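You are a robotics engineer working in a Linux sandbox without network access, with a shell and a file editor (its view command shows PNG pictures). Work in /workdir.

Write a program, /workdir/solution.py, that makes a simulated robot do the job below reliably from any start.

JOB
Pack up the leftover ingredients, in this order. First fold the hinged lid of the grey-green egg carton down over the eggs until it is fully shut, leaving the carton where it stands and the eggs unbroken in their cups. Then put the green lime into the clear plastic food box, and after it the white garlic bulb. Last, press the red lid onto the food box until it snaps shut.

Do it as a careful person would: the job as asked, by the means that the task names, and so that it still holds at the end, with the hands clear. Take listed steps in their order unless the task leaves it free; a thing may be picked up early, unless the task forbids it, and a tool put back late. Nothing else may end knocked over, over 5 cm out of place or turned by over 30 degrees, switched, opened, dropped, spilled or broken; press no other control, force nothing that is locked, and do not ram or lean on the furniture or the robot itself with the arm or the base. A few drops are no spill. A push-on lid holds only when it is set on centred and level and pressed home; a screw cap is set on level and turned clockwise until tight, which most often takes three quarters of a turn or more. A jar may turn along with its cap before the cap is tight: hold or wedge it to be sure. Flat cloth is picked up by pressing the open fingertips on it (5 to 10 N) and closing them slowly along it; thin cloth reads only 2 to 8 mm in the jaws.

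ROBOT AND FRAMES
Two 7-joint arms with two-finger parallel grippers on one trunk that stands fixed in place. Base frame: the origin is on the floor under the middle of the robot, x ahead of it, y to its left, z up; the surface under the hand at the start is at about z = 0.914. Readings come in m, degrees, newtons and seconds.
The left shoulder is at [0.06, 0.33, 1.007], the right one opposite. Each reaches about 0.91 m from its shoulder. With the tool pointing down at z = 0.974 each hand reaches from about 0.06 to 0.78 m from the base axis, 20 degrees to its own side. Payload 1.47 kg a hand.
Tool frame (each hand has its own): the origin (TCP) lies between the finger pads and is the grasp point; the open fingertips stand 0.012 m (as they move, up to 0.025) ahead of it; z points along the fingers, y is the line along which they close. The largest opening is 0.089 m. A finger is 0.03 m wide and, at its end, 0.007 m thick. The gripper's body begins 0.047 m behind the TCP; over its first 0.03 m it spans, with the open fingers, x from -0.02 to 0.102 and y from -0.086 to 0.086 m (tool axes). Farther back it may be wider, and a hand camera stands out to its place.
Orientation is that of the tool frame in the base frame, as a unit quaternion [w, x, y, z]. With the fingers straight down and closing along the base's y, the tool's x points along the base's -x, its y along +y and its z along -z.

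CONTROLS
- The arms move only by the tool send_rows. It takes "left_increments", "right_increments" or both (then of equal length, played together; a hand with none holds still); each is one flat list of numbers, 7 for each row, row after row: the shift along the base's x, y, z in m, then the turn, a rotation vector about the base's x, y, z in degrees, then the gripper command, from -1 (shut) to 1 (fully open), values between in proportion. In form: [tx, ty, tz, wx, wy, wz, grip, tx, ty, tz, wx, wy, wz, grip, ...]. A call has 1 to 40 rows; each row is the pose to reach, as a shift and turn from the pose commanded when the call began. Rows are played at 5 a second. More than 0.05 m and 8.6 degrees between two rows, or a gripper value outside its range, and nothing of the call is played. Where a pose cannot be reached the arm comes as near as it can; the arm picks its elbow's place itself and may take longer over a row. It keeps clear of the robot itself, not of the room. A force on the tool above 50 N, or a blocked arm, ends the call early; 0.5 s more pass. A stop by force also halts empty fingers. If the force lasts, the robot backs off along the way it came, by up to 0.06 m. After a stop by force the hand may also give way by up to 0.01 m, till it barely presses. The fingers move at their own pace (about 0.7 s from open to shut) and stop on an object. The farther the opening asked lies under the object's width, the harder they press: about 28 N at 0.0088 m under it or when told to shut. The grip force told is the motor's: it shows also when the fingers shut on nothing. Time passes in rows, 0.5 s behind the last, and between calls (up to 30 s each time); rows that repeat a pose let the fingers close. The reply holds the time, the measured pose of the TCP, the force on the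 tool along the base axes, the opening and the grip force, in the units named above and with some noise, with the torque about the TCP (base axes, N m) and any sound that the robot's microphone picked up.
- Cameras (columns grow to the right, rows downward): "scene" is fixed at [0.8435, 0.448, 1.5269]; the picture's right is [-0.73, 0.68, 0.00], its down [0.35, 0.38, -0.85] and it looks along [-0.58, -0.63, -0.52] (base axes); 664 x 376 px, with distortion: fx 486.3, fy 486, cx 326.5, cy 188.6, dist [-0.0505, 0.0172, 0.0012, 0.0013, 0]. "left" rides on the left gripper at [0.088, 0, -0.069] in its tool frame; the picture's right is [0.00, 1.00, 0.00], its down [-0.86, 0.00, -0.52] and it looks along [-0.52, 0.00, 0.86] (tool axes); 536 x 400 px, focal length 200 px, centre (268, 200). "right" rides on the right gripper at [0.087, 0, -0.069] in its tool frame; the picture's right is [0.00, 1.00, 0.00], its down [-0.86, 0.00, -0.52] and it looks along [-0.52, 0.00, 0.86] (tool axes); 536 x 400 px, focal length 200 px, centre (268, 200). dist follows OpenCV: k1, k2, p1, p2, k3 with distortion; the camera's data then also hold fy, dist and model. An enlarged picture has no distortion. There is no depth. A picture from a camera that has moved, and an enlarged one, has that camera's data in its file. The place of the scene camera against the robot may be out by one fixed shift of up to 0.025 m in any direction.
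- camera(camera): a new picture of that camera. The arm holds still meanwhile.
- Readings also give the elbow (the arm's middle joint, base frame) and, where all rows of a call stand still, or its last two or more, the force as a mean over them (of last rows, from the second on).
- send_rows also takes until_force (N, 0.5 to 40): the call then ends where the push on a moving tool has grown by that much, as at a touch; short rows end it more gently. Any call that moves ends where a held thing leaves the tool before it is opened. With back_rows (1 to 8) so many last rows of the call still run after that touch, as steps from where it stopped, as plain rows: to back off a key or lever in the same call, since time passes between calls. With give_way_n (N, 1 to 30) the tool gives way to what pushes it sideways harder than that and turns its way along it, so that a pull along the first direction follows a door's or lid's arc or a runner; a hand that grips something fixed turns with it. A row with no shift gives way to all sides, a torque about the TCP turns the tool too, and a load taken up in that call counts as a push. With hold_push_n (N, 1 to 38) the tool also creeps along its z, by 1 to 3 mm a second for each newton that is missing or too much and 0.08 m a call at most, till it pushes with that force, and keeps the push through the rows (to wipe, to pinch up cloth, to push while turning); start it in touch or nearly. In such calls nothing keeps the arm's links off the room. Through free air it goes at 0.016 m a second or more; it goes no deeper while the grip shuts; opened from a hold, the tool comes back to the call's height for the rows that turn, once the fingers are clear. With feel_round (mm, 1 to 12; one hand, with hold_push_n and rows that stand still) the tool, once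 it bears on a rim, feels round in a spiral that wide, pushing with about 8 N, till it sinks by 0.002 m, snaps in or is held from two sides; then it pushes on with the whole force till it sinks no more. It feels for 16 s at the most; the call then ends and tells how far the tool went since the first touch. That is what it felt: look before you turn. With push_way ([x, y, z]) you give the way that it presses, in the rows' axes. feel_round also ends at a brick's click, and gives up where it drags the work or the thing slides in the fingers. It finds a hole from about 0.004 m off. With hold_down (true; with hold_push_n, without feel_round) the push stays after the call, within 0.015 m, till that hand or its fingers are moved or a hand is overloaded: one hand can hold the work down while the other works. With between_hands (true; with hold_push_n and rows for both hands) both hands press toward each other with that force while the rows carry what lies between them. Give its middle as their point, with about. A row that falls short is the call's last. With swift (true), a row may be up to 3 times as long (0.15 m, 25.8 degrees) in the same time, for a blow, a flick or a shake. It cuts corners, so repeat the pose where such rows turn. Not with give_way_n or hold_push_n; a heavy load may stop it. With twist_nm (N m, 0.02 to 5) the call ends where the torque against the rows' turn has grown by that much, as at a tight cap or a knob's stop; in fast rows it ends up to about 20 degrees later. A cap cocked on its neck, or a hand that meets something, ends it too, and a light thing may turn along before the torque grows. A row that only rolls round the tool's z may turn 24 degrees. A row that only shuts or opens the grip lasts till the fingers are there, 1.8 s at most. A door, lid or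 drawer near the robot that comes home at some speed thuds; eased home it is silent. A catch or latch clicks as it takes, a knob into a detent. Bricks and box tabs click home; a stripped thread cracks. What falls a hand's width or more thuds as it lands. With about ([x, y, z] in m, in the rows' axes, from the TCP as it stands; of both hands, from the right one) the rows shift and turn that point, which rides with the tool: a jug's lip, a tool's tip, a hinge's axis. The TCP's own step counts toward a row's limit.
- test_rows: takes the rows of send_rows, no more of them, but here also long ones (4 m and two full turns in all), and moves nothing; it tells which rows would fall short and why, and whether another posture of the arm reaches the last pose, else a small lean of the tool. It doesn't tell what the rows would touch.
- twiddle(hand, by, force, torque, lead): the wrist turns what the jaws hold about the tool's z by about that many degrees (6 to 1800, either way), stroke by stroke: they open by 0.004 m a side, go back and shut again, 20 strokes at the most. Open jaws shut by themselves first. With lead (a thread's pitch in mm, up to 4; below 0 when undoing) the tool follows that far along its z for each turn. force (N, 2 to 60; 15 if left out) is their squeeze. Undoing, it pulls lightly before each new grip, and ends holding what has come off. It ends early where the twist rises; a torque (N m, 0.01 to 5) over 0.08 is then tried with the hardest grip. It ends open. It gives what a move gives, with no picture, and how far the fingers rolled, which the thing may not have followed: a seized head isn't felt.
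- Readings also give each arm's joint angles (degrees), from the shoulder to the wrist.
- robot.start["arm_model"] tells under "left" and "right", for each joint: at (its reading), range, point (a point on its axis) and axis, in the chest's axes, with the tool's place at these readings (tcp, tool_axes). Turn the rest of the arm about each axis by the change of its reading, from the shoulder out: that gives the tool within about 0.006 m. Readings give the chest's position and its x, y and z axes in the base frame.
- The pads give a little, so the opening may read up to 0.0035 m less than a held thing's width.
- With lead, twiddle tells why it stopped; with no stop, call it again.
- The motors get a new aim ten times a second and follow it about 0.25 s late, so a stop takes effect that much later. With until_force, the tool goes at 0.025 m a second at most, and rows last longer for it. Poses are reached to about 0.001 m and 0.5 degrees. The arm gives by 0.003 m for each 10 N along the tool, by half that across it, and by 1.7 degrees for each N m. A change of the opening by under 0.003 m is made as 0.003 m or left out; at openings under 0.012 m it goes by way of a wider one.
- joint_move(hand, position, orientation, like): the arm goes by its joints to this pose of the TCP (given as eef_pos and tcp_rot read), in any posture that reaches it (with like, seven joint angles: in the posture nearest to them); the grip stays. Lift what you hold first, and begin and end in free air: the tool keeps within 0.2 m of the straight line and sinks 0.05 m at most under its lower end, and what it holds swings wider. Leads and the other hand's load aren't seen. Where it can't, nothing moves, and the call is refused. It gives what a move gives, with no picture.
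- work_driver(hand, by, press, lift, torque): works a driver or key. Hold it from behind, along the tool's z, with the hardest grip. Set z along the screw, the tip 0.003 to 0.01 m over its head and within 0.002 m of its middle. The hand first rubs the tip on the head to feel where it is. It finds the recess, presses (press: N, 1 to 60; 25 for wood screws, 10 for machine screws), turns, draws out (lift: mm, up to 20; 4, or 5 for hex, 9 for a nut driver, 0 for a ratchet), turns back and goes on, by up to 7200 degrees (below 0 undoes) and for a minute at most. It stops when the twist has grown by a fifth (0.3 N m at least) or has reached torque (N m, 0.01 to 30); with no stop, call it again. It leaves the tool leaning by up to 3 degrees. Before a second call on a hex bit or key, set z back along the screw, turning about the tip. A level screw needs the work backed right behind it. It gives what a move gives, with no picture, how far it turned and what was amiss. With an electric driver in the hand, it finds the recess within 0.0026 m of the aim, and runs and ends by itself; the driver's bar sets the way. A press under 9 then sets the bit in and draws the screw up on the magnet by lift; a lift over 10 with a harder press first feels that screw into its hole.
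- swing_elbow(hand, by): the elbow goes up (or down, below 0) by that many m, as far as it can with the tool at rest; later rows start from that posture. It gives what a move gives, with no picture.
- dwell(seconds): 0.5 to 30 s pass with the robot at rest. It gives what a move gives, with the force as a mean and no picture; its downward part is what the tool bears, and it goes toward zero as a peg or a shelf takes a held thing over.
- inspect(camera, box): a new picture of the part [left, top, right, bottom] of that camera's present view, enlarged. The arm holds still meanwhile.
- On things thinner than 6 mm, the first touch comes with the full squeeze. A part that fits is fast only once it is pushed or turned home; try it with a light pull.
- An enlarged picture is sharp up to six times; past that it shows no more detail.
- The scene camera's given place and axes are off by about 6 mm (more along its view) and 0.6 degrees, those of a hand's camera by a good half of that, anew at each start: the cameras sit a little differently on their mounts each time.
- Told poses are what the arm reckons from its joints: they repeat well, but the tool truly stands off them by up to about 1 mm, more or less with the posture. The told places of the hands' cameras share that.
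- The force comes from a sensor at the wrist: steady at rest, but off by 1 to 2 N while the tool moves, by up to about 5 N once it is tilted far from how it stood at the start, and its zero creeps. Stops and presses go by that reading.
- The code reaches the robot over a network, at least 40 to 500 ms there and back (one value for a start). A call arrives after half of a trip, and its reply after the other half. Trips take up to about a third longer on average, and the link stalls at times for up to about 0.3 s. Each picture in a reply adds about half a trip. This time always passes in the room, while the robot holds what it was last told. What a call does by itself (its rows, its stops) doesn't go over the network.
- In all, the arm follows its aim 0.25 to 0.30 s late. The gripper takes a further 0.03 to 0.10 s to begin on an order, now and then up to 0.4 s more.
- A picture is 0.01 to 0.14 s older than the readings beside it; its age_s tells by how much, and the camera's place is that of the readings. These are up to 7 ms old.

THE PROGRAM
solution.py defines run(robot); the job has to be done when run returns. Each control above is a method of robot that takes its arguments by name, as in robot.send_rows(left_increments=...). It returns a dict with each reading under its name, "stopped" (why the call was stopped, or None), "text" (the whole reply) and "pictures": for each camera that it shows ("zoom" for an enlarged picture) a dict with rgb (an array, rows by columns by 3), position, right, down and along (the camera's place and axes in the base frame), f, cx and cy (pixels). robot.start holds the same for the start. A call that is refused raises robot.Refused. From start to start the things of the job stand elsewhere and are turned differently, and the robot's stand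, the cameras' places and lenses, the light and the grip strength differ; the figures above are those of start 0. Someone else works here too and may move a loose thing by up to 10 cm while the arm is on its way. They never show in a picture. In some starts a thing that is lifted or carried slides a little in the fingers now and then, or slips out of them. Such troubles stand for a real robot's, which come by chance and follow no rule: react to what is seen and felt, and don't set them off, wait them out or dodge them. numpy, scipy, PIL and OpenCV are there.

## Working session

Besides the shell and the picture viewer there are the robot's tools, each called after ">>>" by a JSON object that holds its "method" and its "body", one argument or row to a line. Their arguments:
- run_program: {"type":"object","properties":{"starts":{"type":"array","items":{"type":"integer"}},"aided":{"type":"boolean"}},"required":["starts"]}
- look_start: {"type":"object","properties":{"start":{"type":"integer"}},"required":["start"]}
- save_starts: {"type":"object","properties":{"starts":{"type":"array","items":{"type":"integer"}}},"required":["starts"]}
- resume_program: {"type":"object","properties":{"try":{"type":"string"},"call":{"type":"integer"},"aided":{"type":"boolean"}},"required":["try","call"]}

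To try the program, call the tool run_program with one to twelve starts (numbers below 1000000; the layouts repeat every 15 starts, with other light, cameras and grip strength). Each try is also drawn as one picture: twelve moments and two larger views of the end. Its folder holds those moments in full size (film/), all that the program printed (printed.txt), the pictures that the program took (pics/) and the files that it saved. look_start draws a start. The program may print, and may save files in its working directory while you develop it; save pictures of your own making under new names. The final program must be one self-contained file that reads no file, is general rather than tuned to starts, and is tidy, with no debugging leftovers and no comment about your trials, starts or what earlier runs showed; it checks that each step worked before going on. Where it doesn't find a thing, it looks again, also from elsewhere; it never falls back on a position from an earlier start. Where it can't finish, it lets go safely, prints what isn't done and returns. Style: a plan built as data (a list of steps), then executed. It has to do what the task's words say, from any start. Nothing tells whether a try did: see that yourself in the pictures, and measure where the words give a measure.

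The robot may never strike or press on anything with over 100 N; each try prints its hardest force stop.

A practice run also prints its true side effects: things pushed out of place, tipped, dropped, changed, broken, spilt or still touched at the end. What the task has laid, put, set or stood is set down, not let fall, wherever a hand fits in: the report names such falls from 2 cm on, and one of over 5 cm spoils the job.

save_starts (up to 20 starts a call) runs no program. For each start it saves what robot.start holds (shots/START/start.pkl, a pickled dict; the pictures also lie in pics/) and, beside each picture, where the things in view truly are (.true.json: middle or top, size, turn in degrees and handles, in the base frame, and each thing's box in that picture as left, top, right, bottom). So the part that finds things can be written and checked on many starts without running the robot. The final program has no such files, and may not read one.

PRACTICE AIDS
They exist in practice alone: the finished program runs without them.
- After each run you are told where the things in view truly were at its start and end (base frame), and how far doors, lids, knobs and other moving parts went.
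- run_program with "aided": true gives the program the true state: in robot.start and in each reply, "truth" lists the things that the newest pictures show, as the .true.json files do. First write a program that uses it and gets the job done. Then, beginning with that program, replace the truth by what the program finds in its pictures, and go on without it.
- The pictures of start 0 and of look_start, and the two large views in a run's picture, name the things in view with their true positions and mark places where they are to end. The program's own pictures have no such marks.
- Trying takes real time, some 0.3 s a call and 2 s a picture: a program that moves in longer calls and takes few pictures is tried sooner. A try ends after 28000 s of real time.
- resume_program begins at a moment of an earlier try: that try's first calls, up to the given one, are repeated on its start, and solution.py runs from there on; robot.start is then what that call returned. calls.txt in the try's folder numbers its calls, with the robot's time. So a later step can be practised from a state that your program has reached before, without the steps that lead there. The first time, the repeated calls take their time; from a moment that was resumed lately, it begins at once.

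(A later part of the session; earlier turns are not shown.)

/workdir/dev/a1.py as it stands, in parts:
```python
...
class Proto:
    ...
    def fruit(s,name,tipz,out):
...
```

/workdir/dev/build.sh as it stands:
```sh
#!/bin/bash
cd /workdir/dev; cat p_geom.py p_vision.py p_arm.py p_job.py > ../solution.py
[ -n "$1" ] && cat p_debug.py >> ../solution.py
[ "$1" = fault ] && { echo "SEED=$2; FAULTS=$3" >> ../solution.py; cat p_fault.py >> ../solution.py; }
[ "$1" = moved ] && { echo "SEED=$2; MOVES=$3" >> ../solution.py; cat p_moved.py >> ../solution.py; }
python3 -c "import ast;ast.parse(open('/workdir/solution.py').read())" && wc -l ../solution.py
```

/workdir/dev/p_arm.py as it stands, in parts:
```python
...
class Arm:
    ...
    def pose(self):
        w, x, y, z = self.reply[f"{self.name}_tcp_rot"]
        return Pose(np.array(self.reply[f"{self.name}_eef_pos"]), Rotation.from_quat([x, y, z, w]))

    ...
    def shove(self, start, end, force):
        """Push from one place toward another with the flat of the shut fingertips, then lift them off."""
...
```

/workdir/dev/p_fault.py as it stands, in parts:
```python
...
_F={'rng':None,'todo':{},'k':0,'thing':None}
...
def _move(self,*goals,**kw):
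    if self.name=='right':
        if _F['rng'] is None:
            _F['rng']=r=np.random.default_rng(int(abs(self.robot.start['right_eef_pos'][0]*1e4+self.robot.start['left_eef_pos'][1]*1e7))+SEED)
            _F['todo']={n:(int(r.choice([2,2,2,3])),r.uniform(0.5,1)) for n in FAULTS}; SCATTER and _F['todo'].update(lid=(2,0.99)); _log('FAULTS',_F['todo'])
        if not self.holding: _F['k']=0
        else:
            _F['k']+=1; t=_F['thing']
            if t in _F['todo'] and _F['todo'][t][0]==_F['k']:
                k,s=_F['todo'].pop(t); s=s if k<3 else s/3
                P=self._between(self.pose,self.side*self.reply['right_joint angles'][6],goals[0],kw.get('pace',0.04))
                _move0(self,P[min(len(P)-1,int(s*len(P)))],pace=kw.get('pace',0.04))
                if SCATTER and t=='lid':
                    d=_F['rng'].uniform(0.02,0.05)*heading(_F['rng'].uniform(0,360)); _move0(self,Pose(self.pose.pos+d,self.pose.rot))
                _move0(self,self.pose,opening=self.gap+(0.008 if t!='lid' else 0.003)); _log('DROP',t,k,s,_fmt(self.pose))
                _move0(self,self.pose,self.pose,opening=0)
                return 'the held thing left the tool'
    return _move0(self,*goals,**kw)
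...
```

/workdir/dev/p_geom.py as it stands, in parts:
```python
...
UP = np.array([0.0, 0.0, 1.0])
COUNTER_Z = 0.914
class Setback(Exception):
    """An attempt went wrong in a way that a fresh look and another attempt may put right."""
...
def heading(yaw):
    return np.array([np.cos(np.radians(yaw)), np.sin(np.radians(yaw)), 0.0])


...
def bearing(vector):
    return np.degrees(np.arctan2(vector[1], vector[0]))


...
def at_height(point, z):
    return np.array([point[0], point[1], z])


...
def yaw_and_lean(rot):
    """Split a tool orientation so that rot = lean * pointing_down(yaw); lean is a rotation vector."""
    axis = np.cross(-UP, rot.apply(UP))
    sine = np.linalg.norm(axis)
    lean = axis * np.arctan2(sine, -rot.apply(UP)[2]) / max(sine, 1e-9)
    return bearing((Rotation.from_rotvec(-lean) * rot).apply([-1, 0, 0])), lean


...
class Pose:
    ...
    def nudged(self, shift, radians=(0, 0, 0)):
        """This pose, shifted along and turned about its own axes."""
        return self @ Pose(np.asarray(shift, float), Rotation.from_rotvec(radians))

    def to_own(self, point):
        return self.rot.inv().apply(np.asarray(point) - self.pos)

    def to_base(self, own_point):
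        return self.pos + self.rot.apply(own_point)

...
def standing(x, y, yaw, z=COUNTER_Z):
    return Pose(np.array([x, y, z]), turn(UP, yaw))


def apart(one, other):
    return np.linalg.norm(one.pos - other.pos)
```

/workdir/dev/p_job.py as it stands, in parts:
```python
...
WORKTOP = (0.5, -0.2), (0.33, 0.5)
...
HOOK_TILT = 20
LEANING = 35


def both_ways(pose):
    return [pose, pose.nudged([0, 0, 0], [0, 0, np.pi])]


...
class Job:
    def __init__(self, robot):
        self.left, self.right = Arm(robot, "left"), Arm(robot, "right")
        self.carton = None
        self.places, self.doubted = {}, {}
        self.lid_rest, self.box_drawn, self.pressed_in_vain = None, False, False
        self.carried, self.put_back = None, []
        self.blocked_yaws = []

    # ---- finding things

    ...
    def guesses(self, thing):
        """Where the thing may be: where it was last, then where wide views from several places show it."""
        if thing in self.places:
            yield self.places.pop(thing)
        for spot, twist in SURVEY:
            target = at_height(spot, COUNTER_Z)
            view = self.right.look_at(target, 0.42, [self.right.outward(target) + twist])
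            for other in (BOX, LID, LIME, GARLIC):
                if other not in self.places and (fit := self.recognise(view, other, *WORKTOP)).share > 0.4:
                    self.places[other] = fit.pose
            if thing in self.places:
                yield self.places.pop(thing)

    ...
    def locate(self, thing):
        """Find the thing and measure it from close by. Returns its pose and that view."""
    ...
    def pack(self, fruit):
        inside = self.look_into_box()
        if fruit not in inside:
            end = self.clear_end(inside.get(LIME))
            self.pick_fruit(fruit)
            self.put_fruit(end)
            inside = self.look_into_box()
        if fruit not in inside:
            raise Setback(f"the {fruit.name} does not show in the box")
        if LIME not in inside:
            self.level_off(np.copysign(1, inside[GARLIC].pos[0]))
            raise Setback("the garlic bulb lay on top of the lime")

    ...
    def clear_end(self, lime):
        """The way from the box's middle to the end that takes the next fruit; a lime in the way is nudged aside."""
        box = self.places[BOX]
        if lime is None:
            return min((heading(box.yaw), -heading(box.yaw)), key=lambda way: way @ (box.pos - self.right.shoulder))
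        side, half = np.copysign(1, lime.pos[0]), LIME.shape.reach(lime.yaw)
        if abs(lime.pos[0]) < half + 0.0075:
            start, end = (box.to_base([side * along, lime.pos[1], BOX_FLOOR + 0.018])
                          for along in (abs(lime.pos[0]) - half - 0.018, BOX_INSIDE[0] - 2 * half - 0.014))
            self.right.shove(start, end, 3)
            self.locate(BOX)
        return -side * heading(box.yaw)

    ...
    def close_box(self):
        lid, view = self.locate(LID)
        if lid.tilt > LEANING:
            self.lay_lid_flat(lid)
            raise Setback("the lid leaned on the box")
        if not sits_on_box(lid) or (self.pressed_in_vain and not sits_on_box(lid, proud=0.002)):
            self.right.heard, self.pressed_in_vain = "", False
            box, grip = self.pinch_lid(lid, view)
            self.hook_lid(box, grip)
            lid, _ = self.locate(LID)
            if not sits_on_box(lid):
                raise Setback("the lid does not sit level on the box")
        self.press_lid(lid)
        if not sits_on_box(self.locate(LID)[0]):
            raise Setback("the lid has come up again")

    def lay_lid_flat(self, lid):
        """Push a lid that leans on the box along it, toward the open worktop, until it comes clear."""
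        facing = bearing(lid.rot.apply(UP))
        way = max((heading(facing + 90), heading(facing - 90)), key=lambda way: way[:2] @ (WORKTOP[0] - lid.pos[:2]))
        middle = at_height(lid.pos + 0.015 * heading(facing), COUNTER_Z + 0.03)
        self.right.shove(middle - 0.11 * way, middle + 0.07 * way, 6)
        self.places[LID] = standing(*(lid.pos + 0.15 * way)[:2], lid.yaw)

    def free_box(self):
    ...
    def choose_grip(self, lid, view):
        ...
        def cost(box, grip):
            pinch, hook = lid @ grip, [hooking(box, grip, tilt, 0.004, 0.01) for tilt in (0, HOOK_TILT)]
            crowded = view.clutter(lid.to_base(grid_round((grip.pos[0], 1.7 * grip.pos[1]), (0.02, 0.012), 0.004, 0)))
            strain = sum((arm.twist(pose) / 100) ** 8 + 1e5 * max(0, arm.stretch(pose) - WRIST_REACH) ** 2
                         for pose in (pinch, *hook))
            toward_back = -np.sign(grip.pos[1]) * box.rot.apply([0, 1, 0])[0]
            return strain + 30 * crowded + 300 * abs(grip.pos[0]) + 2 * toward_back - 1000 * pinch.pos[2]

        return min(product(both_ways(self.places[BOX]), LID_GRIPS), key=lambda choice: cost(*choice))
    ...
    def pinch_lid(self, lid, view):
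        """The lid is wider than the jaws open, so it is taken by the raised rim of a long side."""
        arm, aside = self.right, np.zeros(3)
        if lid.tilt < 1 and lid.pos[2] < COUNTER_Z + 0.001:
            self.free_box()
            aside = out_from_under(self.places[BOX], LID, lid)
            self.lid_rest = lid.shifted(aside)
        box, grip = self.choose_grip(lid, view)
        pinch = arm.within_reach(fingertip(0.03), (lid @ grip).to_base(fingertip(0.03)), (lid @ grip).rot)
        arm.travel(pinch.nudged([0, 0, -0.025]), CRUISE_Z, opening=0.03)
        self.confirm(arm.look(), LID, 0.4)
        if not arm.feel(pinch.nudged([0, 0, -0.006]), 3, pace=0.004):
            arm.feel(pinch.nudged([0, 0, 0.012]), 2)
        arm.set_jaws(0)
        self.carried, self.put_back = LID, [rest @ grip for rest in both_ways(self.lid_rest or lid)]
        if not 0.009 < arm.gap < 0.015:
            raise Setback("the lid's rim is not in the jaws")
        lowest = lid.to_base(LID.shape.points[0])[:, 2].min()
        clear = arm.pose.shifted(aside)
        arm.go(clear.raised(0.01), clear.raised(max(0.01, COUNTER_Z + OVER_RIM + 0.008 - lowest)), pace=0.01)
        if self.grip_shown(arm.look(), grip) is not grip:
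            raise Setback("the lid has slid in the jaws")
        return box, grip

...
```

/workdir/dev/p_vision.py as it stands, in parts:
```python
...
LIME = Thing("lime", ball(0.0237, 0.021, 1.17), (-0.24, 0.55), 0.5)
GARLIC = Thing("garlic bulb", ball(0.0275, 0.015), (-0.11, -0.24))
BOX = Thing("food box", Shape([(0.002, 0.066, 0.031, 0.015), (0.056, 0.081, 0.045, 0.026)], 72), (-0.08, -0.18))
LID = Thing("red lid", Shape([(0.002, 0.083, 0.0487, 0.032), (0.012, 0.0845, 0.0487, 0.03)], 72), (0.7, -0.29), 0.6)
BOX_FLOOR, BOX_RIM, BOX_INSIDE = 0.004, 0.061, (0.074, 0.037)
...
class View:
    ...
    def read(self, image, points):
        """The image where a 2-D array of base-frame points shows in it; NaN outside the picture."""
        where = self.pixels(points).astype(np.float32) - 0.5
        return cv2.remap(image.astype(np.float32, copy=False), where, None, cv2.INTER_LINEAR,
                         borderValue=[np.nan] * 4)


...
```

View /workdir/runs/028_start110/film.png

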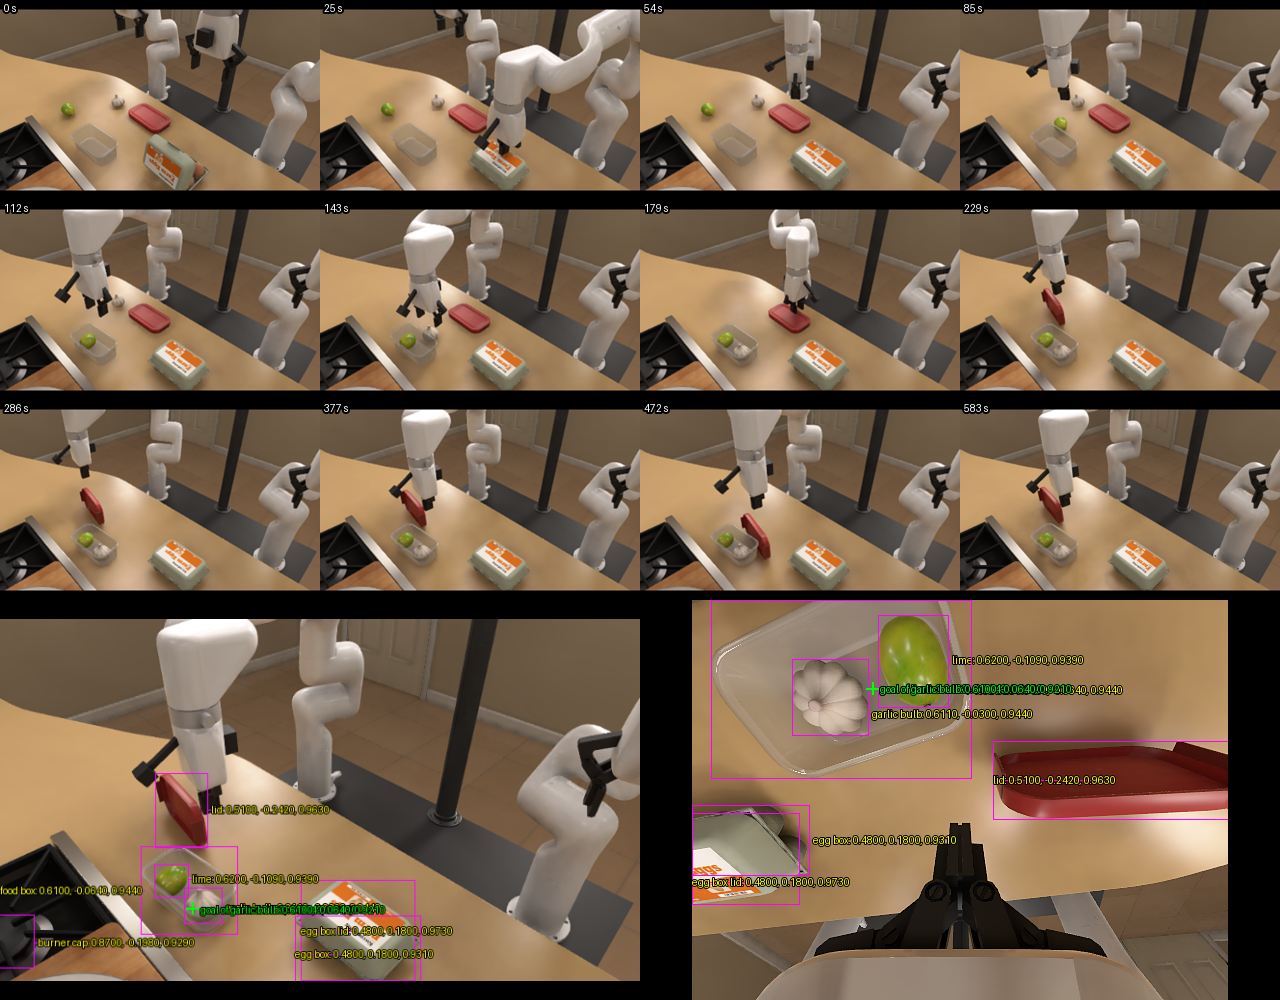

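```bash
cd /workdir; awk '/DROP lid/{f=1} f{print}' runs/028_start116/log.txt | grep  'feel\|set_jaws\|truth lid\|choose' | cut -c1-150 | head -44; cat dev/t23.py
```

```text
 95   164       truth lid [0.542, -0.143, 0.981] 161.0 11
 98   167 choose_grip  -> [(0.5457 -0.1333 0.9140 y156.3 t0.0) (0.0000 -0.0423 0.0381 y180.0 t0.0)]
101   173 feel left 0.0005 at (0.5551 -0.1116 1.0248 y-19.2 t11.3) -> False
102   176 feel left 0.0094 at (0.5551 -0.1097 1.0162 y-19.3 t10.9) -> True
103   177 set_jaws 0.000 gap 0.0000 at (0.5550 -0.1098 1.0161 y-19.3 t10.9) -> None
106   182       truth lid [0.543, -0.142, 0.982] 161.0 11
109   185 choose_grip  -> [(0.5457 -0.1333 0.9140 y156.3 t0.0) (0.0000 -0.0423 0.0381 y180.0 t0.0)]
112   191 feel left 0.0009 at (0.5565 -0.1105 1.0254 y-18.6 t10.8) -> False
113   194 feel left 0.0090 at (0.5563 -0.1085 1.0161 y-18.6 t10.8) -> True
114   195 set_jaws 0.000 gap 0.0000 at (0.5563 -0.1084 1.0161 y-18.6 t10.8) -> None
120   203 choose_grip  -> [(0.5457 -0.1333 0.9140 y156.3 t0.0) (0.0000 -0.0423 0.0381 y180.0 t0.0)]
123   209 feel left 0.0005 at (0.5556 -0.1105 1.0249 y-19.3 t10.7) -> False
124   212 feel left 0.0092 at (0.5562 -0.1087 1.0162 y-19.3 t10.7) -> True
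125   213 set_jaws 0.000 gap 0.0000 at (0.5562 -0.1087 1.0161 y-19.3 t10.7) -> None
128   218       truth lid [0.544, -0.142, 0.982] 161.0 11
131   220 choose_grip  -> [(0.5457 -0.1333 0.9140 y156.3 t0.0) (0.0000 -0.0423 0.0381 y180.0 t0.0)]
134   226 feel left 0.0003 at (0.5570 -0.1102 1.0247 y-19.0 t10.7) -> False
135   230 feel left 0.0096 at (0.5572 -0.1091 1.0162 y-19.0 t10.7) -> True
136   231 set_jaws 0.000 gap 0.0000 at (0.5571 -0.1091 1.0162 y-19.5 t10.6) -> None
139   236       truth lid [0.544, -0.144, 0.981] 161.0 11
142   238 choose_grip  -> [(0.5457 -0.1333 0.9140 y156.3 t0.0) (0.0000 -0.0423 0.0381 y180.0 t0.0)]
145   244 feel left 0.0005 at (0.5563 -0.1115 1.0251 y-19.2 t11.4) -> False
146   248 feel left 0.0092 at (0.5561 -0.1108 1.0161 y-19.2 t11.4) -> True
147   249 set_jaws 0.000 gap 0.0000 at (0.5561 -0.1108 1.0161 y-19.2 t11.2) -> None
150   254       truth lid [0.545, -0.144, 0.981] 161.0 11
153   256 choose_grip  -> [(0.5457 -0.1333 0.9140 y156.3 t0.0) (0.0000 -0.0423 0.0381 y180.0 t0.0)]
156   262 feel left 0.0010 at (0.5583 -0.1121 1.0246 y-18.9 t10.7) -> False
157   265 feel left 0.0096 at (0.5579 -0.1103 1.0164 y-18.9 t11.2) -> True
158   266 set_jaws 0.000 gap 0.0000 at (0.5578 -0.1102 1.0164 y-18.9 t11.2) -> None
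161   271       truth lid [0.546, -0.143, 0.981] 162.0 10
164   274 choose_grip  -> [(0.5457 -0.1333 0.9140 y156.3 t0.0) (0.0000 -0.0423 0.0381 y180.0 t0.0)]
167   280 feel left 0.0006 at (0.5580 -0.1106 1.0238 y-17.9 t9.9) -> False
168   283 feel left 0.0100 at (0.5580 -0.1079 1.0158 y-17.5 t9.8) -> True
169   284 set_jaws 0.000 gap 0.0120 at (0.5580 -0.1080 1.0159 y-17.5 t9.9) -> None
171   286       truth lid [0.546, -0.145, 1.016] 163.0 8
173   288       truth lid [0.547, -0.135, 1.025] 156.0 22
176   295 feel left 0.0005 at (0.5661 -0.0857 1.0070 y-23.6 t20.0) -> False
178   300 feel left 0.0071 at (0.5614 -0.0983 1.0055 y-24.0 t0.2) -> True
179   301 set_jaws 0.024 gap 0.0240 at (0.5614 -0.0984 1.0056 y-24.0 t0.1) -> None
183   306       truth lid [0.545, -0.139, 0.975] 156.0 0
186   314 feel left 0.0075 at (0.5449 -0.1397 1.0037 y66.0 t0.3) -> True
193   326       truth lid [0.546, -0.139, 0.973] 156.0 0
import glob,re,numpy as np
rows=[]
for d in sorted(glob.glob('../runs/01[56]*')+glob.glob('../runs/02*')):
    L=open(d+'/log.txt').read().split('\n')
    for i,l in enumerate(L):
        m=re.search(r'^ *(\d+) +(\d+) set_jaws 0.000 gap (0.01[0-4]\d) at \(\S+ \S+ (\S+) y\S+ t(\S+)\)',l)
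        if not m: continue
        out='ok'; gs=[]; t1=None
        for x in L[i+1:]:
            if 'DROP' in x: out='forced'; break
            if 'held thing left' in x: out='LOST'+re.search(r'row \d+',x)[0]; t1=int(x.split()[1])-int(m[2]); break
            if 'set_jaws' in x: t1=int(x.split()[1])-int(m[2]); break
            g=re.search(r'grip_shown \S+ d \[(.*?)\] rot \[(.*?)\]',x)
            if g: gs.append((np.array(g[1].split(),float).round(1).tolist(),np.array(g[2].split(),float).tolist()))
        rows.append((d[8:],m[1],m[3],m[4],m[5],out,t1,gs))
print(len(rows),sum(r[5]=='ok' for r in rows),sum(r[5]=='forced' for r in rows))
for r in rows:
    if r[5].startswith('LOST') or any(abs(g[1][0])>2 or abs(g[0][2])>2 or abs(g[0][0])>2.5 for g in r[7]): print(*r)
ok=[r for r in rows if r[5]=='ok' and float(r[4])<1]
print(np.percentile([float(r[2]) for r in ok],[0,10,50,90,100]),np.percentile([float(r[3]) for r in ok],[0,10,50,90,100]))
```

```bash
cd /workdir/dev; python3 - <<'E'
s=open('p_job.py').read()
def rep(a,b):
    global s
    assert s.count(a)==1,(s.count(a),a); s=s.replace(a,b)
rep('''LEANING = 35
''','''LEANING, ON_EDGE = 35, 80
''')
rep('''        self.blocked_yaws = []

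    # ----''','''        self.blocked_yaws, self.missed_pinches = [], []

    # ----''')
rep('''        """Where the thing may be: where it was last, then where wide views from several places show it."""
        if thing in self.places:
            yield self.places.pop(thing)
''','''        """Where the thing may be: where it was last, for the lid also against the box, then where wide views show it."""
        if thing in self.places:
            yield self.places.pop(thing)
        if thing is LID and BOX in self.places:
            yield from (box.nudged([0, -0.05, 0.04], [1, 0, 0]) for box in both_ways(self.places[BOX]))
''')
rep('''        if fruit not in inside:
            raise Setback(f"the {fruit.name} does not show in the box")
        if LIME not in inside:
            self.level_off(np.copysign(1, inside[GARLIC].pos[0]))
            raise Setback("the garlic bulb lay on top of the lime")

    def level_off(self, side):
        """Sweep what stands above the rim at that end of the box toward the other end."""
        self.right.shove(*(self.places[BOX].to_base([along, 0, BOX_RIM + 0.005]) for along in (0.1 * side, 0)), 5)
''','''        for packed in (fruit, LIME):
            if packed not in inside:
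                raise Setback(f"the {packed.name} does not show in the box")
''')
rep('''        """The way from the box's middle to the end that takes the next fruit; a lime in the way is nudged aside."""
        box = self.places[BOX]
        if lime is None:
            return min((heading(box.yaw), -heading(box.yaw)), key=lambda way: way @ (box.pos - self.right.shoulder))
''','''        """The way from the box's middle to the end that takes the next fruit.

        The lime goes where the garlic won't have to pass over it, and is nudged aside if it leaves too little room.
        """
        box = self.places[BOX]
        if lime is None:
            garlic = self.places.get(GARLIC) or self.locate(GARLIC)[0]
            return np.copysign(1, -box.to_own(garlic.pos)[0]) * heading(box.yaw)
''')
rep('''            raise Setback("the lid leaned on the box")''','''            raise Setback("the lid did not lie flat")''')
rep('''        """Push a lid that leans on the box along it, toward the open worktop, until it comes clear."""
        facing = bearing(lid.rot.apply(UP))
        way = max((heading(facing + 90), heading(facing - 90)), key=lambda way: way[:2] @ (WORKTOP[0] - lid.pos[:2]))
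        middle = at_height(lid.pos + 0.015 * heading(facing), COUNTER_Z + 0.03)
        self.right.shove(middle - 0.11 * way, middle + 0.07 * way, 6)
        self.places[LID] = standing(*(lid.pos + 0.15 * way)[:2], lid.yaw)
''','''        """Tip a lid that stands on edge toward the box; push one that leans on the box along it till it comes clear."""
        facing = heading(bearing(lid.rot.apply(UP)))
        facing *= np.copysign(1, facing @ (lid.pos - self.places[BOX].pos))
        if lid.tilt > ON_EDGE:
            top = lid.pos + 0.035 * UP
            self.right.shove(top + 0.04 * facing, top - 0.02 * facing, 3)
            self.places[LID] = lid
        else:
            way = max(np.cross(facing, [UP, -UP]), key=lambda way: way[:2] @ (WORKTOP[0] - lid.pos[:2]))
            middle = at_height(lid.pos + 0.015 * facing, COUNTER_Z + 0.03)
            self.right.shove(middle - 0.11 * way, middle + 0.07 * way, 6)
            self.places[LID] = standing(*(lid.pos + 0.15 * way)[:2], lid.yaw)
''')
rep('''            return strain + 30 * crowded + 300 * abs(grip.pos[0]) + 2 * toward_back - 1000 * pinch.pos[2]
''','''            misses = sum(apart(pinch, missed) < 0.05 for missed in self.missed_pinches)
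            return strain + 30 * (crowded + misses) + 300 * abs(grip.pos[0]) + 2 * toward_back - 1000 * pinch.pos[2]
''')
rep('''        if not 0.009 < arm.gap < 0.015:
''','''        if not 0.009 < arm.gap < 0.015:
            self.missed_pinches.append(pinch)
''')
rep('''pinch.nudged([0, 0, 0.012]), 2)''','''pinch.nudged([0, 0, 0.008]), 2)''')
open('p_job.py','w').write(s)
E
./build.sh fault 5 "['lid']; SCATTER=0"
```

```text
1092 ../solution.py
```

```bash
cd /workdir/dev; python3 - <<'E'
s=open('p_fault.py').read()
s=s.replace("""d=_F['rng'].uniform(0.02,0.05)*heading(_F['rng'].uniform(0,360));""","""d=_F['rng'].uniform(0.02,0.05)*heading(_F['rng'].uniform(0,360)) if SCATTER==1 else _F['rng'].uniform(0.042,0.065)*heading(yaw_and_lean(self.pose.rot)[0]+_F['rng'].choice([90,-90])+_F['rng'].uniform(-25,25));""")
open('p_fault.py','w').write(s)
E
./build.sh fault 6 "['lid']; SCATTER=2"
```

```text
1092 ../solution.py
```

>>> {"method": "run_program", "body": {
  "starts": [120,122,123,124,125,126,127,128,129,130,131,132],
  "aided": true
}}

```text
start 120: the program ran to its end; ended at 420 s after 226 calls; force stops 0; side effects: none; picture: runs/029_start120/film.png
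truly, at the start (base frame, m): egg box lid middle [0.493, 0.13, 1.007], turned to 75.0 degrees (shut 0.0, open 150.0); lime middle [0.513, -0.328, 0.937], turned 107.0 degrees; food box middle [0.541, -0.059, 0.944], turned -68.0 degrees; garlic bulb middle [0.594, -0.337, 0.94], turned 65.0 degrees; egg middle [0.405, 0.13, 0.947], turned 180.0 degrees; egg middle [0.455, 0.13, 0.947], turned 180.0 degrees; egg middle [0.405, 0.181, 0.947], turned 180.0 degrees; egg middle [0.455, 0.181, 0.947], turned 180.0 degrees; egg box middle [0.43, 0.13, 0.931], turned -90.0 degrees; lid middle [0.32, -0.09, 0.922], turned -90.0 degrees
truly, at the end (base frame, m): egg box lid middle [0.43, 0.13, 0.973], turned to -0.0 degrees (shut 0.0, open 150.0); food box middle [0.519, -0.072, 0.944], turned -66.0 degrees; lid middle [0.519, -0.072, 0.973], turned 114.0 degrees; egg box middle [0.43, 0.13, 0.931], turned -90.0 degrees; burner cap middle [0.82, -0.248, 0.929], turned -90.0 degrees; oval serving platter middle [0.882, 0.064, 0.996], turned -97.0 degrees
truly, parts that move: egg box lid turns from 0 (shut) to 150 (open) degrees: 75 at the start, -0 to 75 on the way, -0 at the end
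press the red lid onto the food box: the right hand did not get through: the held thing left the tool
press the red lid onto the food box: the lid's rim is not in the jaws
press the red lid onto the food box: the red lid is not in sight
press the red lid onto the food box: the right hand did not get through: stopped in row 11 (right hand): the held thing left the tool; the commanded pose is now the measured one
press the red lid onto the food box: the lid's rim is not in the jaws
press the red lid onto the food box: the right hand did not get through: stopped in row 3 (right hand): the held thing left the tool; the commanded pose is now the measured one
press the red lid onto the food box: the right hand did not get through: stopped in row 10 (right hand): the held thing left the tool; the commanded pose is now the measured one
press the red lid onto the food box: the food box has been moved
All done.

start 122: the program ran to its end; ended at 247 s after 124 calls; force stops 0; side effects: none; picture: runs/029_start122/film.png
truly, at the start (base frame, m): egg box lid middle [0.543, 0.18, 1.007], turned to 75.0 degrees (shut 0.0, open 150.0); lime middle [0.476, -0.021, 0.937], turned -4.0 degrees; food box middle [0.61, -0.132, 0.944], turned 8.0 degrees; garlic bulb middle [0.48, -0.306, 0.94], turned -16.0 degrees; lid middle [0.37, -0.068, 0.922], turned -90.0 degrees; egg middle [0.455, 0.18, 0.947], turned 180.0 degrees; egg middle [0.455, 0.231, 0.947], turned 180.0 degrees; egg middle [0.505, 0.18, 0.947], turned 180.0 degrees; egg box middle [0.48, 0.18, 0.931], turned -90.0 degrees; egg middle [0.505, 0.231, 0.947], turned 180.0 degrees
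truly, at the end (base frame, m): egg box lid middle [0.48, 0.18, 0.973], turned to -0.0 degrees (shut 0.0, open 150.0); lime middle [0.645, -0.123, 0.941], turned 103.0 degrees; food box middle [0.601, -0.127, 0.944], turned 4.0 degrees; lid middle [0.601, -0.127, 0.973], turned -176.0 degrees; burner cap middle [0.87, -0.198, 0.929], turned -90.0 degrees; egg box middle [0.48, 0.18, 0.931], turned -90.0 degrees; wok side grate middle [1.008, -0.197, 0.927], turned -90.0 degrees; oval serving platter middle [0.932, 0.114, 0.996], turned -97.0 degrees
truly, parts that move: egg box lid turns from 0 (shut) to 150 (open) degrees: 75 at the start, -0 to 75 on the way, -0 at the end
press the red lid onto the food box: the right hand did not get through: the held thing left the tool
press the red lid onto the food box: the lid did not lie flat
All done.

start 123: the program ran to its end; ended at 286 s after 134 calls; force stops 0; side effects: none; picture: runs/029_start123/film.png
truly, at the start (base frame, m): egg box lid middle [0.593, 0.13, 1.007], turned to 75.0 degrees (shut 0.0, open 150.0); lime middle [0.635, -0.381, 0.937], turned -85.0 degrees; food box middle [0.629, -0.1, 0.944], turned -177.0 degrees; garlic bulb middle [0.667, -0.485, 0.94], turned -143.0 degrees; lid middle [0.42, -0.092, 0.922], turned -90.0 degrees; egg middle [0.505, 0.13, 0.947], turned 180.0 degrees; egg middle [0.505, 0.18, 0.947], turned 180.0 degrees; egg middle [0.555, 0.13, 0.947], turned 180.0 degrees; egg box middle [0.53, 0.13, 0.931], turned -90.0 degrees; egg middle [0.555, 0.18, 0.947], turned 180.0 degrees
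truly, at the end (base frame, m): egg box lid middle [0.53, 0.13, 0.973], turned to -0.0 degrees (shut 0.0, open 150.0); food box middle [0.607, -0.081, 0.944], turned -179.0 degrees; lid middle [0.607, -0.081, 0.973], turned -179.0 degrees; egg box middle [0.53, 0.13, 0.931], turned -90.0 degrees; burner cap middle [0.92, -0.248, 0.929], turned -90.0 degrees; oval serving platter middle [0.982, 0.064, 0.996], turned -97.0 degrees
truly, parts that move: egg box lid turns from 0 (shut) to 150 (open) degrees: 75 at the start, -0 to 75 on the way, -0 at the end
press the red lid onto the food box: the right hand did not get through: the held thing left the tool
press the red lid onto the food box: the lid did not lie flat
press the red lid onto the food box: the lid did not lie flat
All done.

start 124: the program ran to its end; ended at 220 s after 115 calls; force stops 0; side effects: none; picture: runs/029_start124/film.png
truly, at the start (base frame, m): egg box lid middle [0.493, 0.18, 1.007], turned to 75.0 degrees (shut 0.0, open 150.0); lime middle [0.559, -0.238, 0.937], turned 152.0 degrees; food box middle [0.532, 0.002, 0.944], turned 178.0 degrees; garlic bulb middle [0.505, -0.377, 0.94], turned 62.0 degrees; egg middle [0.405, 0.18, 0.947], turned 180.0 degrees; egg middle [0.455, 0.18, 0.947], turned 180.0 degrees; egg middle [0.405, 0.23, 0.947], turned 180.0 degrees; egg box middle [0.43, 0.18, 0.931], turned -90.0 degrees; egg middle [0.455, 0.23, 0.947], turned 180.0 degrees; lid middle [0.357, -0.1, 0.922], turned -90.0 degrees
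truly, at the end (base frame, m): egg box lid middle [0.43, 0.18, 0.973], turned to -0.0 degrees (shut 0.0, open 150.0); food box middle [0.531, 0.004, 0.944], turned 178.0 degrees; lid middle [0.531, 0.004, 0.973], turned 178.0 degrees; egg box middle [0.43, 0.18, 0.931], turned -90.0 degrees; burner cap middle [0.82, -0.198, 0.929], turned -90.0 degrees; oval serving platter middle [0.882, 0.114, 0.996], turned -97.0 degrees; big wooden board middle [0.908, 0.099, 0.96], turned -90.0 degrees
truly, parts that move: egg box lid turns from 0 (shut) to 150 (open) degrees: 75 at the start, -0 to 75 on the way, -0 at the end
press the red lid onto the food box: the lid has slid in the jaws
All done.

start 125: the program ran to its end; ended at 281 s after 127 calls; force stops 0; side effects: none; picture: runs/029_start125/film.png
truly, at the start (base frame, m): egg box lid middle [0.543, 0.18, 1.007], turned to 75.0 degrees (shut 0.0, open 150.0); lime middle [0.579, -0.311, 0.937], turned -87.0 degrees; food box middle [0.61, -0.065, 0.944], turned -84.0 degrees; garlic bulb middle [0.398, -0.222, 0.94], turned 97.0 degrees; lid middle [0.37, -0.064, 0.922], turned -90.0 degrees; egg middle [0.455, 0.231, 0.947], turned 180.0 degrees
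truly, at the end (base frame, m): egg box lid middle [0.48, 0.18, 0.973], turned to -0.0 degrees (shut 0.0, open 150.0); food box middle [0.616, -0.069, 0.944], turned -84.0 degrees; lid middle [0.616, -0.069, 0.973], turned 96.0 degrees; egg box middle [0.48, 0.18, 0.931], turned -90.0 degrees; burner cap middle [0.87, -0.198, 0.929], turned -90.0 degrees; big wooden board middle [0.957, 0.099, 0.96], turned -90.0 degrees
truly, parts that move: egg box lid turns from 0 (shut) to 150 (open) degrees: 75 at the start, -0 to 75 on the way, -0 at the end
press the red lid onto the food box: the right hand did not get through: the held thing left the tool
press the red lid onto the food box: the lid did not lie flat
All done.

start 126: the program ran to its end; ended at 246 s after 126 calls; force stops 0; side effects: none; picture: runs/029_start126/film.png
truly, at the start (base frame, m): egg box lid middle [0.593, 0.13, 1.007], turned to 75.0 degrees (shut 0.0, open 150.0); lime middle [0.538, -0.449, 0.937], turned -105.0 degrees; food box middle [0.61, -0.205, 0.944], turned -133.0 degrees; garlic bulb middle [0.714, -0.377, 0.94], turned 63.0 degrees; lid middle [0.42, -0.185, 0.922], turned -90.0 degrees
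truly, at the end (base frame, m): egg box lid middle [0.53, 0.13, 0.973], turned to -0.0 degrees (shut 0.0, open 150.0); food box middle [0.604, -0.202, 0.944], turned -133.0 degrees; lid middle [0.604, -0.202, 0.973], turned -134.0 degrees; egg box middle [0.53, 0.13, 0.931], turned -90.0 degrees
truly, parts that move: egg box lid turns from 0 (shut) to 150 (open) degrees: 75 at the start, -0 to 75 on the way, -0 at the end
press the red lid onto the food box: the right hand did not get through: the held thing left the tool
press the red lid onto the food box: the lid's rim is not in the jaws
All done.

start 127: the program ran to its end; ended at 507 s after 265 calls; force stops 0; side effects: food box was pushed out of place; picture: runs/029_start127/film.png
truly, at the start (base frame, m): egg box lid middle [0.543, 0.23, 1.007], turned to 75.0 degrees (shut 0.0, open 150.0); lime middle [0.404, -0.388, 0.937], turned -118.0 degrees; food box middle [0.62, -0.135, 0.944], turned 29.0 degrees; garlic bulb middle [0.551, -0.341, 0.94], turned -153.0 degrees; lid middle [0.37, -0.196, 0.922], turned -90.0 degrees; egg middle [0.455, 0.23, 0.947], turned 180.0 degrees; egg middle [0.455, 0.28, 0.947], turned 180.0 degrees; egg middle [0.505, 0.23, 0.947], turned 180.0 degrees; egg box middle [0.48, 0.23, 0.931], turned -90.0 degrees; egg middle [0.505, 0.28, 0.947], turned 180.0 degrees
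truly, at the end (base frame, m): egg box lid middle [0.48, 0.23, 0.973], turned to -0.0 degrees (shut 0.0, open 150.0); food box middle [0.624, -0.191, 0.944], turned 35.0 degrees; lid middle [0.624, -0.191, 0.973], turned -146.0 degrees; burner cap middle [0.87, -0.148, 0.929], turned -90.0 degrees; egg box middle [0.48, 0.23, 0.931], turned -90.0 degrees; wok side grate middle [1.007, -0.147, 0.927], turned -90.0 degrees; cabbage shred middle [1.04, -0.211, 0.992]; scallion strip middle [1.044, -0.175, 0.999]
truly, parts that move: egg box lid turns from 0 (shut) to 150 (open) degrees: 75 at the start, -0 to 75 on the way, -0 at the end
press the red lid onto the food box: the right hand did not get through: the held thing left the tool
press the red lid onto the food box: the lid did not lie flat
press the red lid onto the food box: the lid did not slip over the rim
press the red lid onto the food box: the lid did not slip over the rim
press the red lid onto the food box: the lid did not slip over the rim
press the red lid onto the food box: the lid did not slip over the rim
press the red lid onto the food box: the lid did not slip over the rim
All done.

start 128: the program ran to its end; ended at 344 s after 212 calls; force stops 0; side effects: none; picture: runs/029_start128/film.png
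truly, at the start (base frame, m): egg box lid middle [0.543, 0.23, 1.007], turned to 75.0 degrees (shut 0.0, open 150.0); lime middle [0.665, -0.019, 0.937], turned 66.0 degrees; food box middle [0.523, 0.036, 0.944], turned 82.0 degrees; garlic bulb middle [0.51, -0.151, 0.94], turned -15.0 degrees; egg middle [0.455, 0.23, 0.947], turned 180.0 degrees; lid middle [0.37, 0.0, 0.922], turned -90.0 degrees; egg middle [0.455, 0.28, 0.947], turned 180.0 degrees; egg middle [0.505, 0.23, 0.947], turned 180.0 degrees; egg box middle [0.48, 0.23, 0.931], turned -90.0 degrees; egg middle [0.505, 0.28, 0.947], turned 180.0 degrees
truly, at the end (base frame, m): egg box lid middle [0.48, 0.23, 0.973], turned to -0.0 degrees (shut 0.0, open 150.0); lime middle [0.521, 0.07, 0.941], turned 42.0 degrees; food box middle [0.518, 0.037, 0.944], turned 80.0 degrees; garlic bulb middle [0.511, 0.0, 0.944], turned -44.0 degrees; lid middle [0.645, 0.018, 0.926], turned -89.0 degrees; egg box middle [0.48, 0.23, 0.931], turned -90.0 degrees; burner cap middle [0.87, -0.148, 0.929], turned -90.0 degrees; oval serving platter middle [0.932, 0.164, 0.996], turned -97.0 degrees; big wooden board middle [0.958, 0.149, 0.96], turned -90.0 degrees; centre grate middle [1.008, 0.15, 0.927], turned -90.0 degrees
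truly, parts that move: egg box lid turns from 0 (shut) to 150 (open) degrees: 75 at the start, -0 to 75 on the way, -0 at the end
put the lime into the food box: a finger met something beside the lime
press the red lid onto the food box: the right hand did not get through: the held thing left the tool
press the red lid onto the food box: the lid's rim is not in the jaws
press the red lid onto the food box: the lid's rim is not in the jaws
press the red lid onto the food box: the lid's rim is not in the jaws
press the red lid onto the food box: the lid's rim is not in the jaws
press the red lid onto the food box: the lid's rim is not in the jaws
press the red lid onto the food box: the lid's rim is not in the jaws
press the red lid onto the food box: the lid's rim is not in the jaws
press the red lid onto the food box: the lid's rim is not in the jaws
press the red lid onto the food box: the lid's rim is not in the jaws
press the red lid onto the food box: the lid's rim is not in the jaws
press the red lid onto the food box: the lid's rim is not in the jaws
Not done: press the red lid onto the food box

start 129: the program ran to its end; ended at 247 s after 122 calls; force stops 0; side effects: none; picture: runs/029_start129/film.png
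truly, at the start (base frame, m): egg box lid middle [0.493, 0.13, 1.007], turned to 75.0 degrees (shut 0.0, open 150.0); lime middle [0.489, -0.462, 0.937], turned -105.0 degrees; food box middle [0.388, -0.051, 0.944], turned 1.0 degrees; garlic bulb middle [0.497, -0.146, 0.94], turned -84.0 degrees; egg middle [0.405, 0.13, 0.947], turned 180.0 degrees; egg middle [0.405, 0.181, 0.947], turned 180.0 degrees; egg middle [0.455, 0.13, 0.947], turned 180.0 degrees; egg middle [0.455, 0.181, 0.947], turned 180.0 degrees; egg box middle [0.43, 0.13, 0.931], turned -90.0 degrees; lid middle [0.239, -0.15, 0.922], turned -90.0 degrees
truly, at the end (base frame, m): egg box lid middle [0.436, 0.139, 0.973], turned to -0.0 degrees (shut 0.0, open 150.0); food box middle [0.388, -0.057, 0.944], turned 1.0 degrees; lid middle [0.388, -0.057, 0.973], turned -179.0 degrees; egg box middle [0.437, 0.14, 0.931], turned -80.0 degrees
truly, parts that move: egg box lid turns from 0 (shut) to 150 (open) degrees: 75 at the start, -0 to 75 on the way, -0 at the end
press the red lid onto the food box: the right hand did not get through: the held thing left the tool
press the red lid onto the food box: the lid did not lie flat
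All done.

start 130: the program ran to its end; ended at 287 s after 148 calls; force stops 0; side effects: none; picture: runs/029_start130/film.png
truly, at the start (base frame, m): egg box lid middle [0.543, 0.23, 1.007], turned to 75.0 degrees (shut 0.0, open 150.0); lime middle [0.45, -0.232, 0.937], turned 35.0 degrees; food box middle [0.6, -0.102, 0.944], turned 168.0 degrees; garlic bulb middle [0.658, -0.304, 0.94], turned -35.0 degrees; lid middle [0.315, -0.05, 0.922], turned -90.0 degrees; egg middle [0.455, 0.23, 0.947], turned 180.0 degrees; egg middle [0.455, 0.28, 0.947], turned 180.0 degrees; egg middle [0.505, 0.23, 0.947], turned 180.0 degrees; egg box middle [0.48, 0.23, 0.931], turned -90.0 degrees; egg middle [0.505, 0.28, 0.947], turned 180.0 degrees
truly, at the end (base frame, m): egg box lid middle [0.48, 0.23, 0.973], turned to -0.0 degrees (shut 0.0, open 150.0); food box middle [0.58, -0.08, 0.944], turned 168.0 degrees; lid middle [0.58, -0.08, 0.973], turned 168.0 degrees; burner cap middle [0.87, -0.148, 0.929], turned -90.0 degrees; egg box middle [0.48, 0.23, 0.931], turned -90.0 degrees
truly, parts that move: egg box lid turns from 0 (shut) to 150 (open) degrees: 75 at the start, -0 to 75 on the way, -0 at the end
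press the red lid onto the food box: the right hand did not get through: the held thing left the tool
press the red lid onto the food box: the lid did not lie flat
press the red lid onto the food box: the lid did not lie flat
All done.

start 131: the program ran to its end; ended at 242 s after 123 calls; force stops 0; side effects: none; picture: runs/029_start131/film.png
truly, at the start (base frame, m): egg box lid middle [0.493, 0.23, 1.007], turned to 75.0 degrees (shut 0.0, open 150.0); lime middle [0.564, -0.374, 0.937], turned 148.0 degrees; food box middle [0.548, -0.133, 0.944], turned 156.0 degrees; garlic bulb middle [0.546, -0.277, 0.94], turned -11.0 degrees; egg middle [0.405, 0.23, 0.947], turned 180.0 degrees; egg middle [0.455, 0.23, 0.947], turned 180.0 degrees; egg box middle [0.43, 0.23, 0.931], turned -90.0 degrees; egg middle [0.405, 0.28, 0.947], turned 180.0 degrees; egg middle [0.455, 0.28, 0.947], turned 180.0 degrees; lid middle [0.32, -0.152, 0.922], turned -90.0 degrees
truly, at the end (base frame, m): egg box lid middle [0.43, 0.23, 0.973], turned to -0.0 degrees (shut 0.0, open 150.0); food box middle [0.542, -0.139, 0.944], turned 156.0 degrees; lid middle [0.542, -0.139, 0.973], turned 156.0 degrees; burner cap middle [0.82, -0.148, 0.929], turned -90.0 degrees; egg box middle [0.43, 0.23, 0.931], turned -90.0 degrees
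truly, parts that move: egg box lid turns from 0 (shut) to 150 (open) degrees: 75 at the start, -0 to 75 on the way, -0 at the end
press the red lid onto the food box: the right hand did not get through: the held thing left the tool
press the red lid onto the food box: the lid did not lie flat
All done.

start 132: the program ran to its end; ended at 256 s after 130 calls; force stops 0; side effects: none; picture: runs/029_start132/film.png
truly, at the start (base frame, m): egg box lid middle [0.593, 0.18, 1.007], turned to 75.0 degrees (shut 0.0, open 150.0); lime middle [0.659, -0.251, 0.937], turned -20.0 degrees; food box middle [0.594, -0.068, 0.944], turned -19.0 degrees; garlic bulb middle [0.683, -0.39, 0.94], turned 25.0 degrees; lid middle [0.42, -0.225, 0.922], turned -90.0 degrees
truly, at the end (base frame, m): egg box lid middle [0.53, 0.181, 0.973], turned to -0.0 degrees (shut 0.0, open 150.0); food box middle [0.586, -0.064, 0.944], turned -18.0 degrees; lid middle [0.586, -0.064, 0.973], turned 163.0 degrees; egg box middle [0.53, 0.181, 0.931], turned -90.0 degrees; burner cap middle [0.92, -0.198, 0.929], turned -90.0 degrees
truly, parts that move: egg box lid turns from 0 (shut) to 150 (open) degrees: 75 at the start, -0 to 75 on the way, -0 at the end
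press the red lid onto the food box: the right hand did not get through: the held thing left the tool
press the red lid onto the food box: the lid did not lie flat
All done.
```

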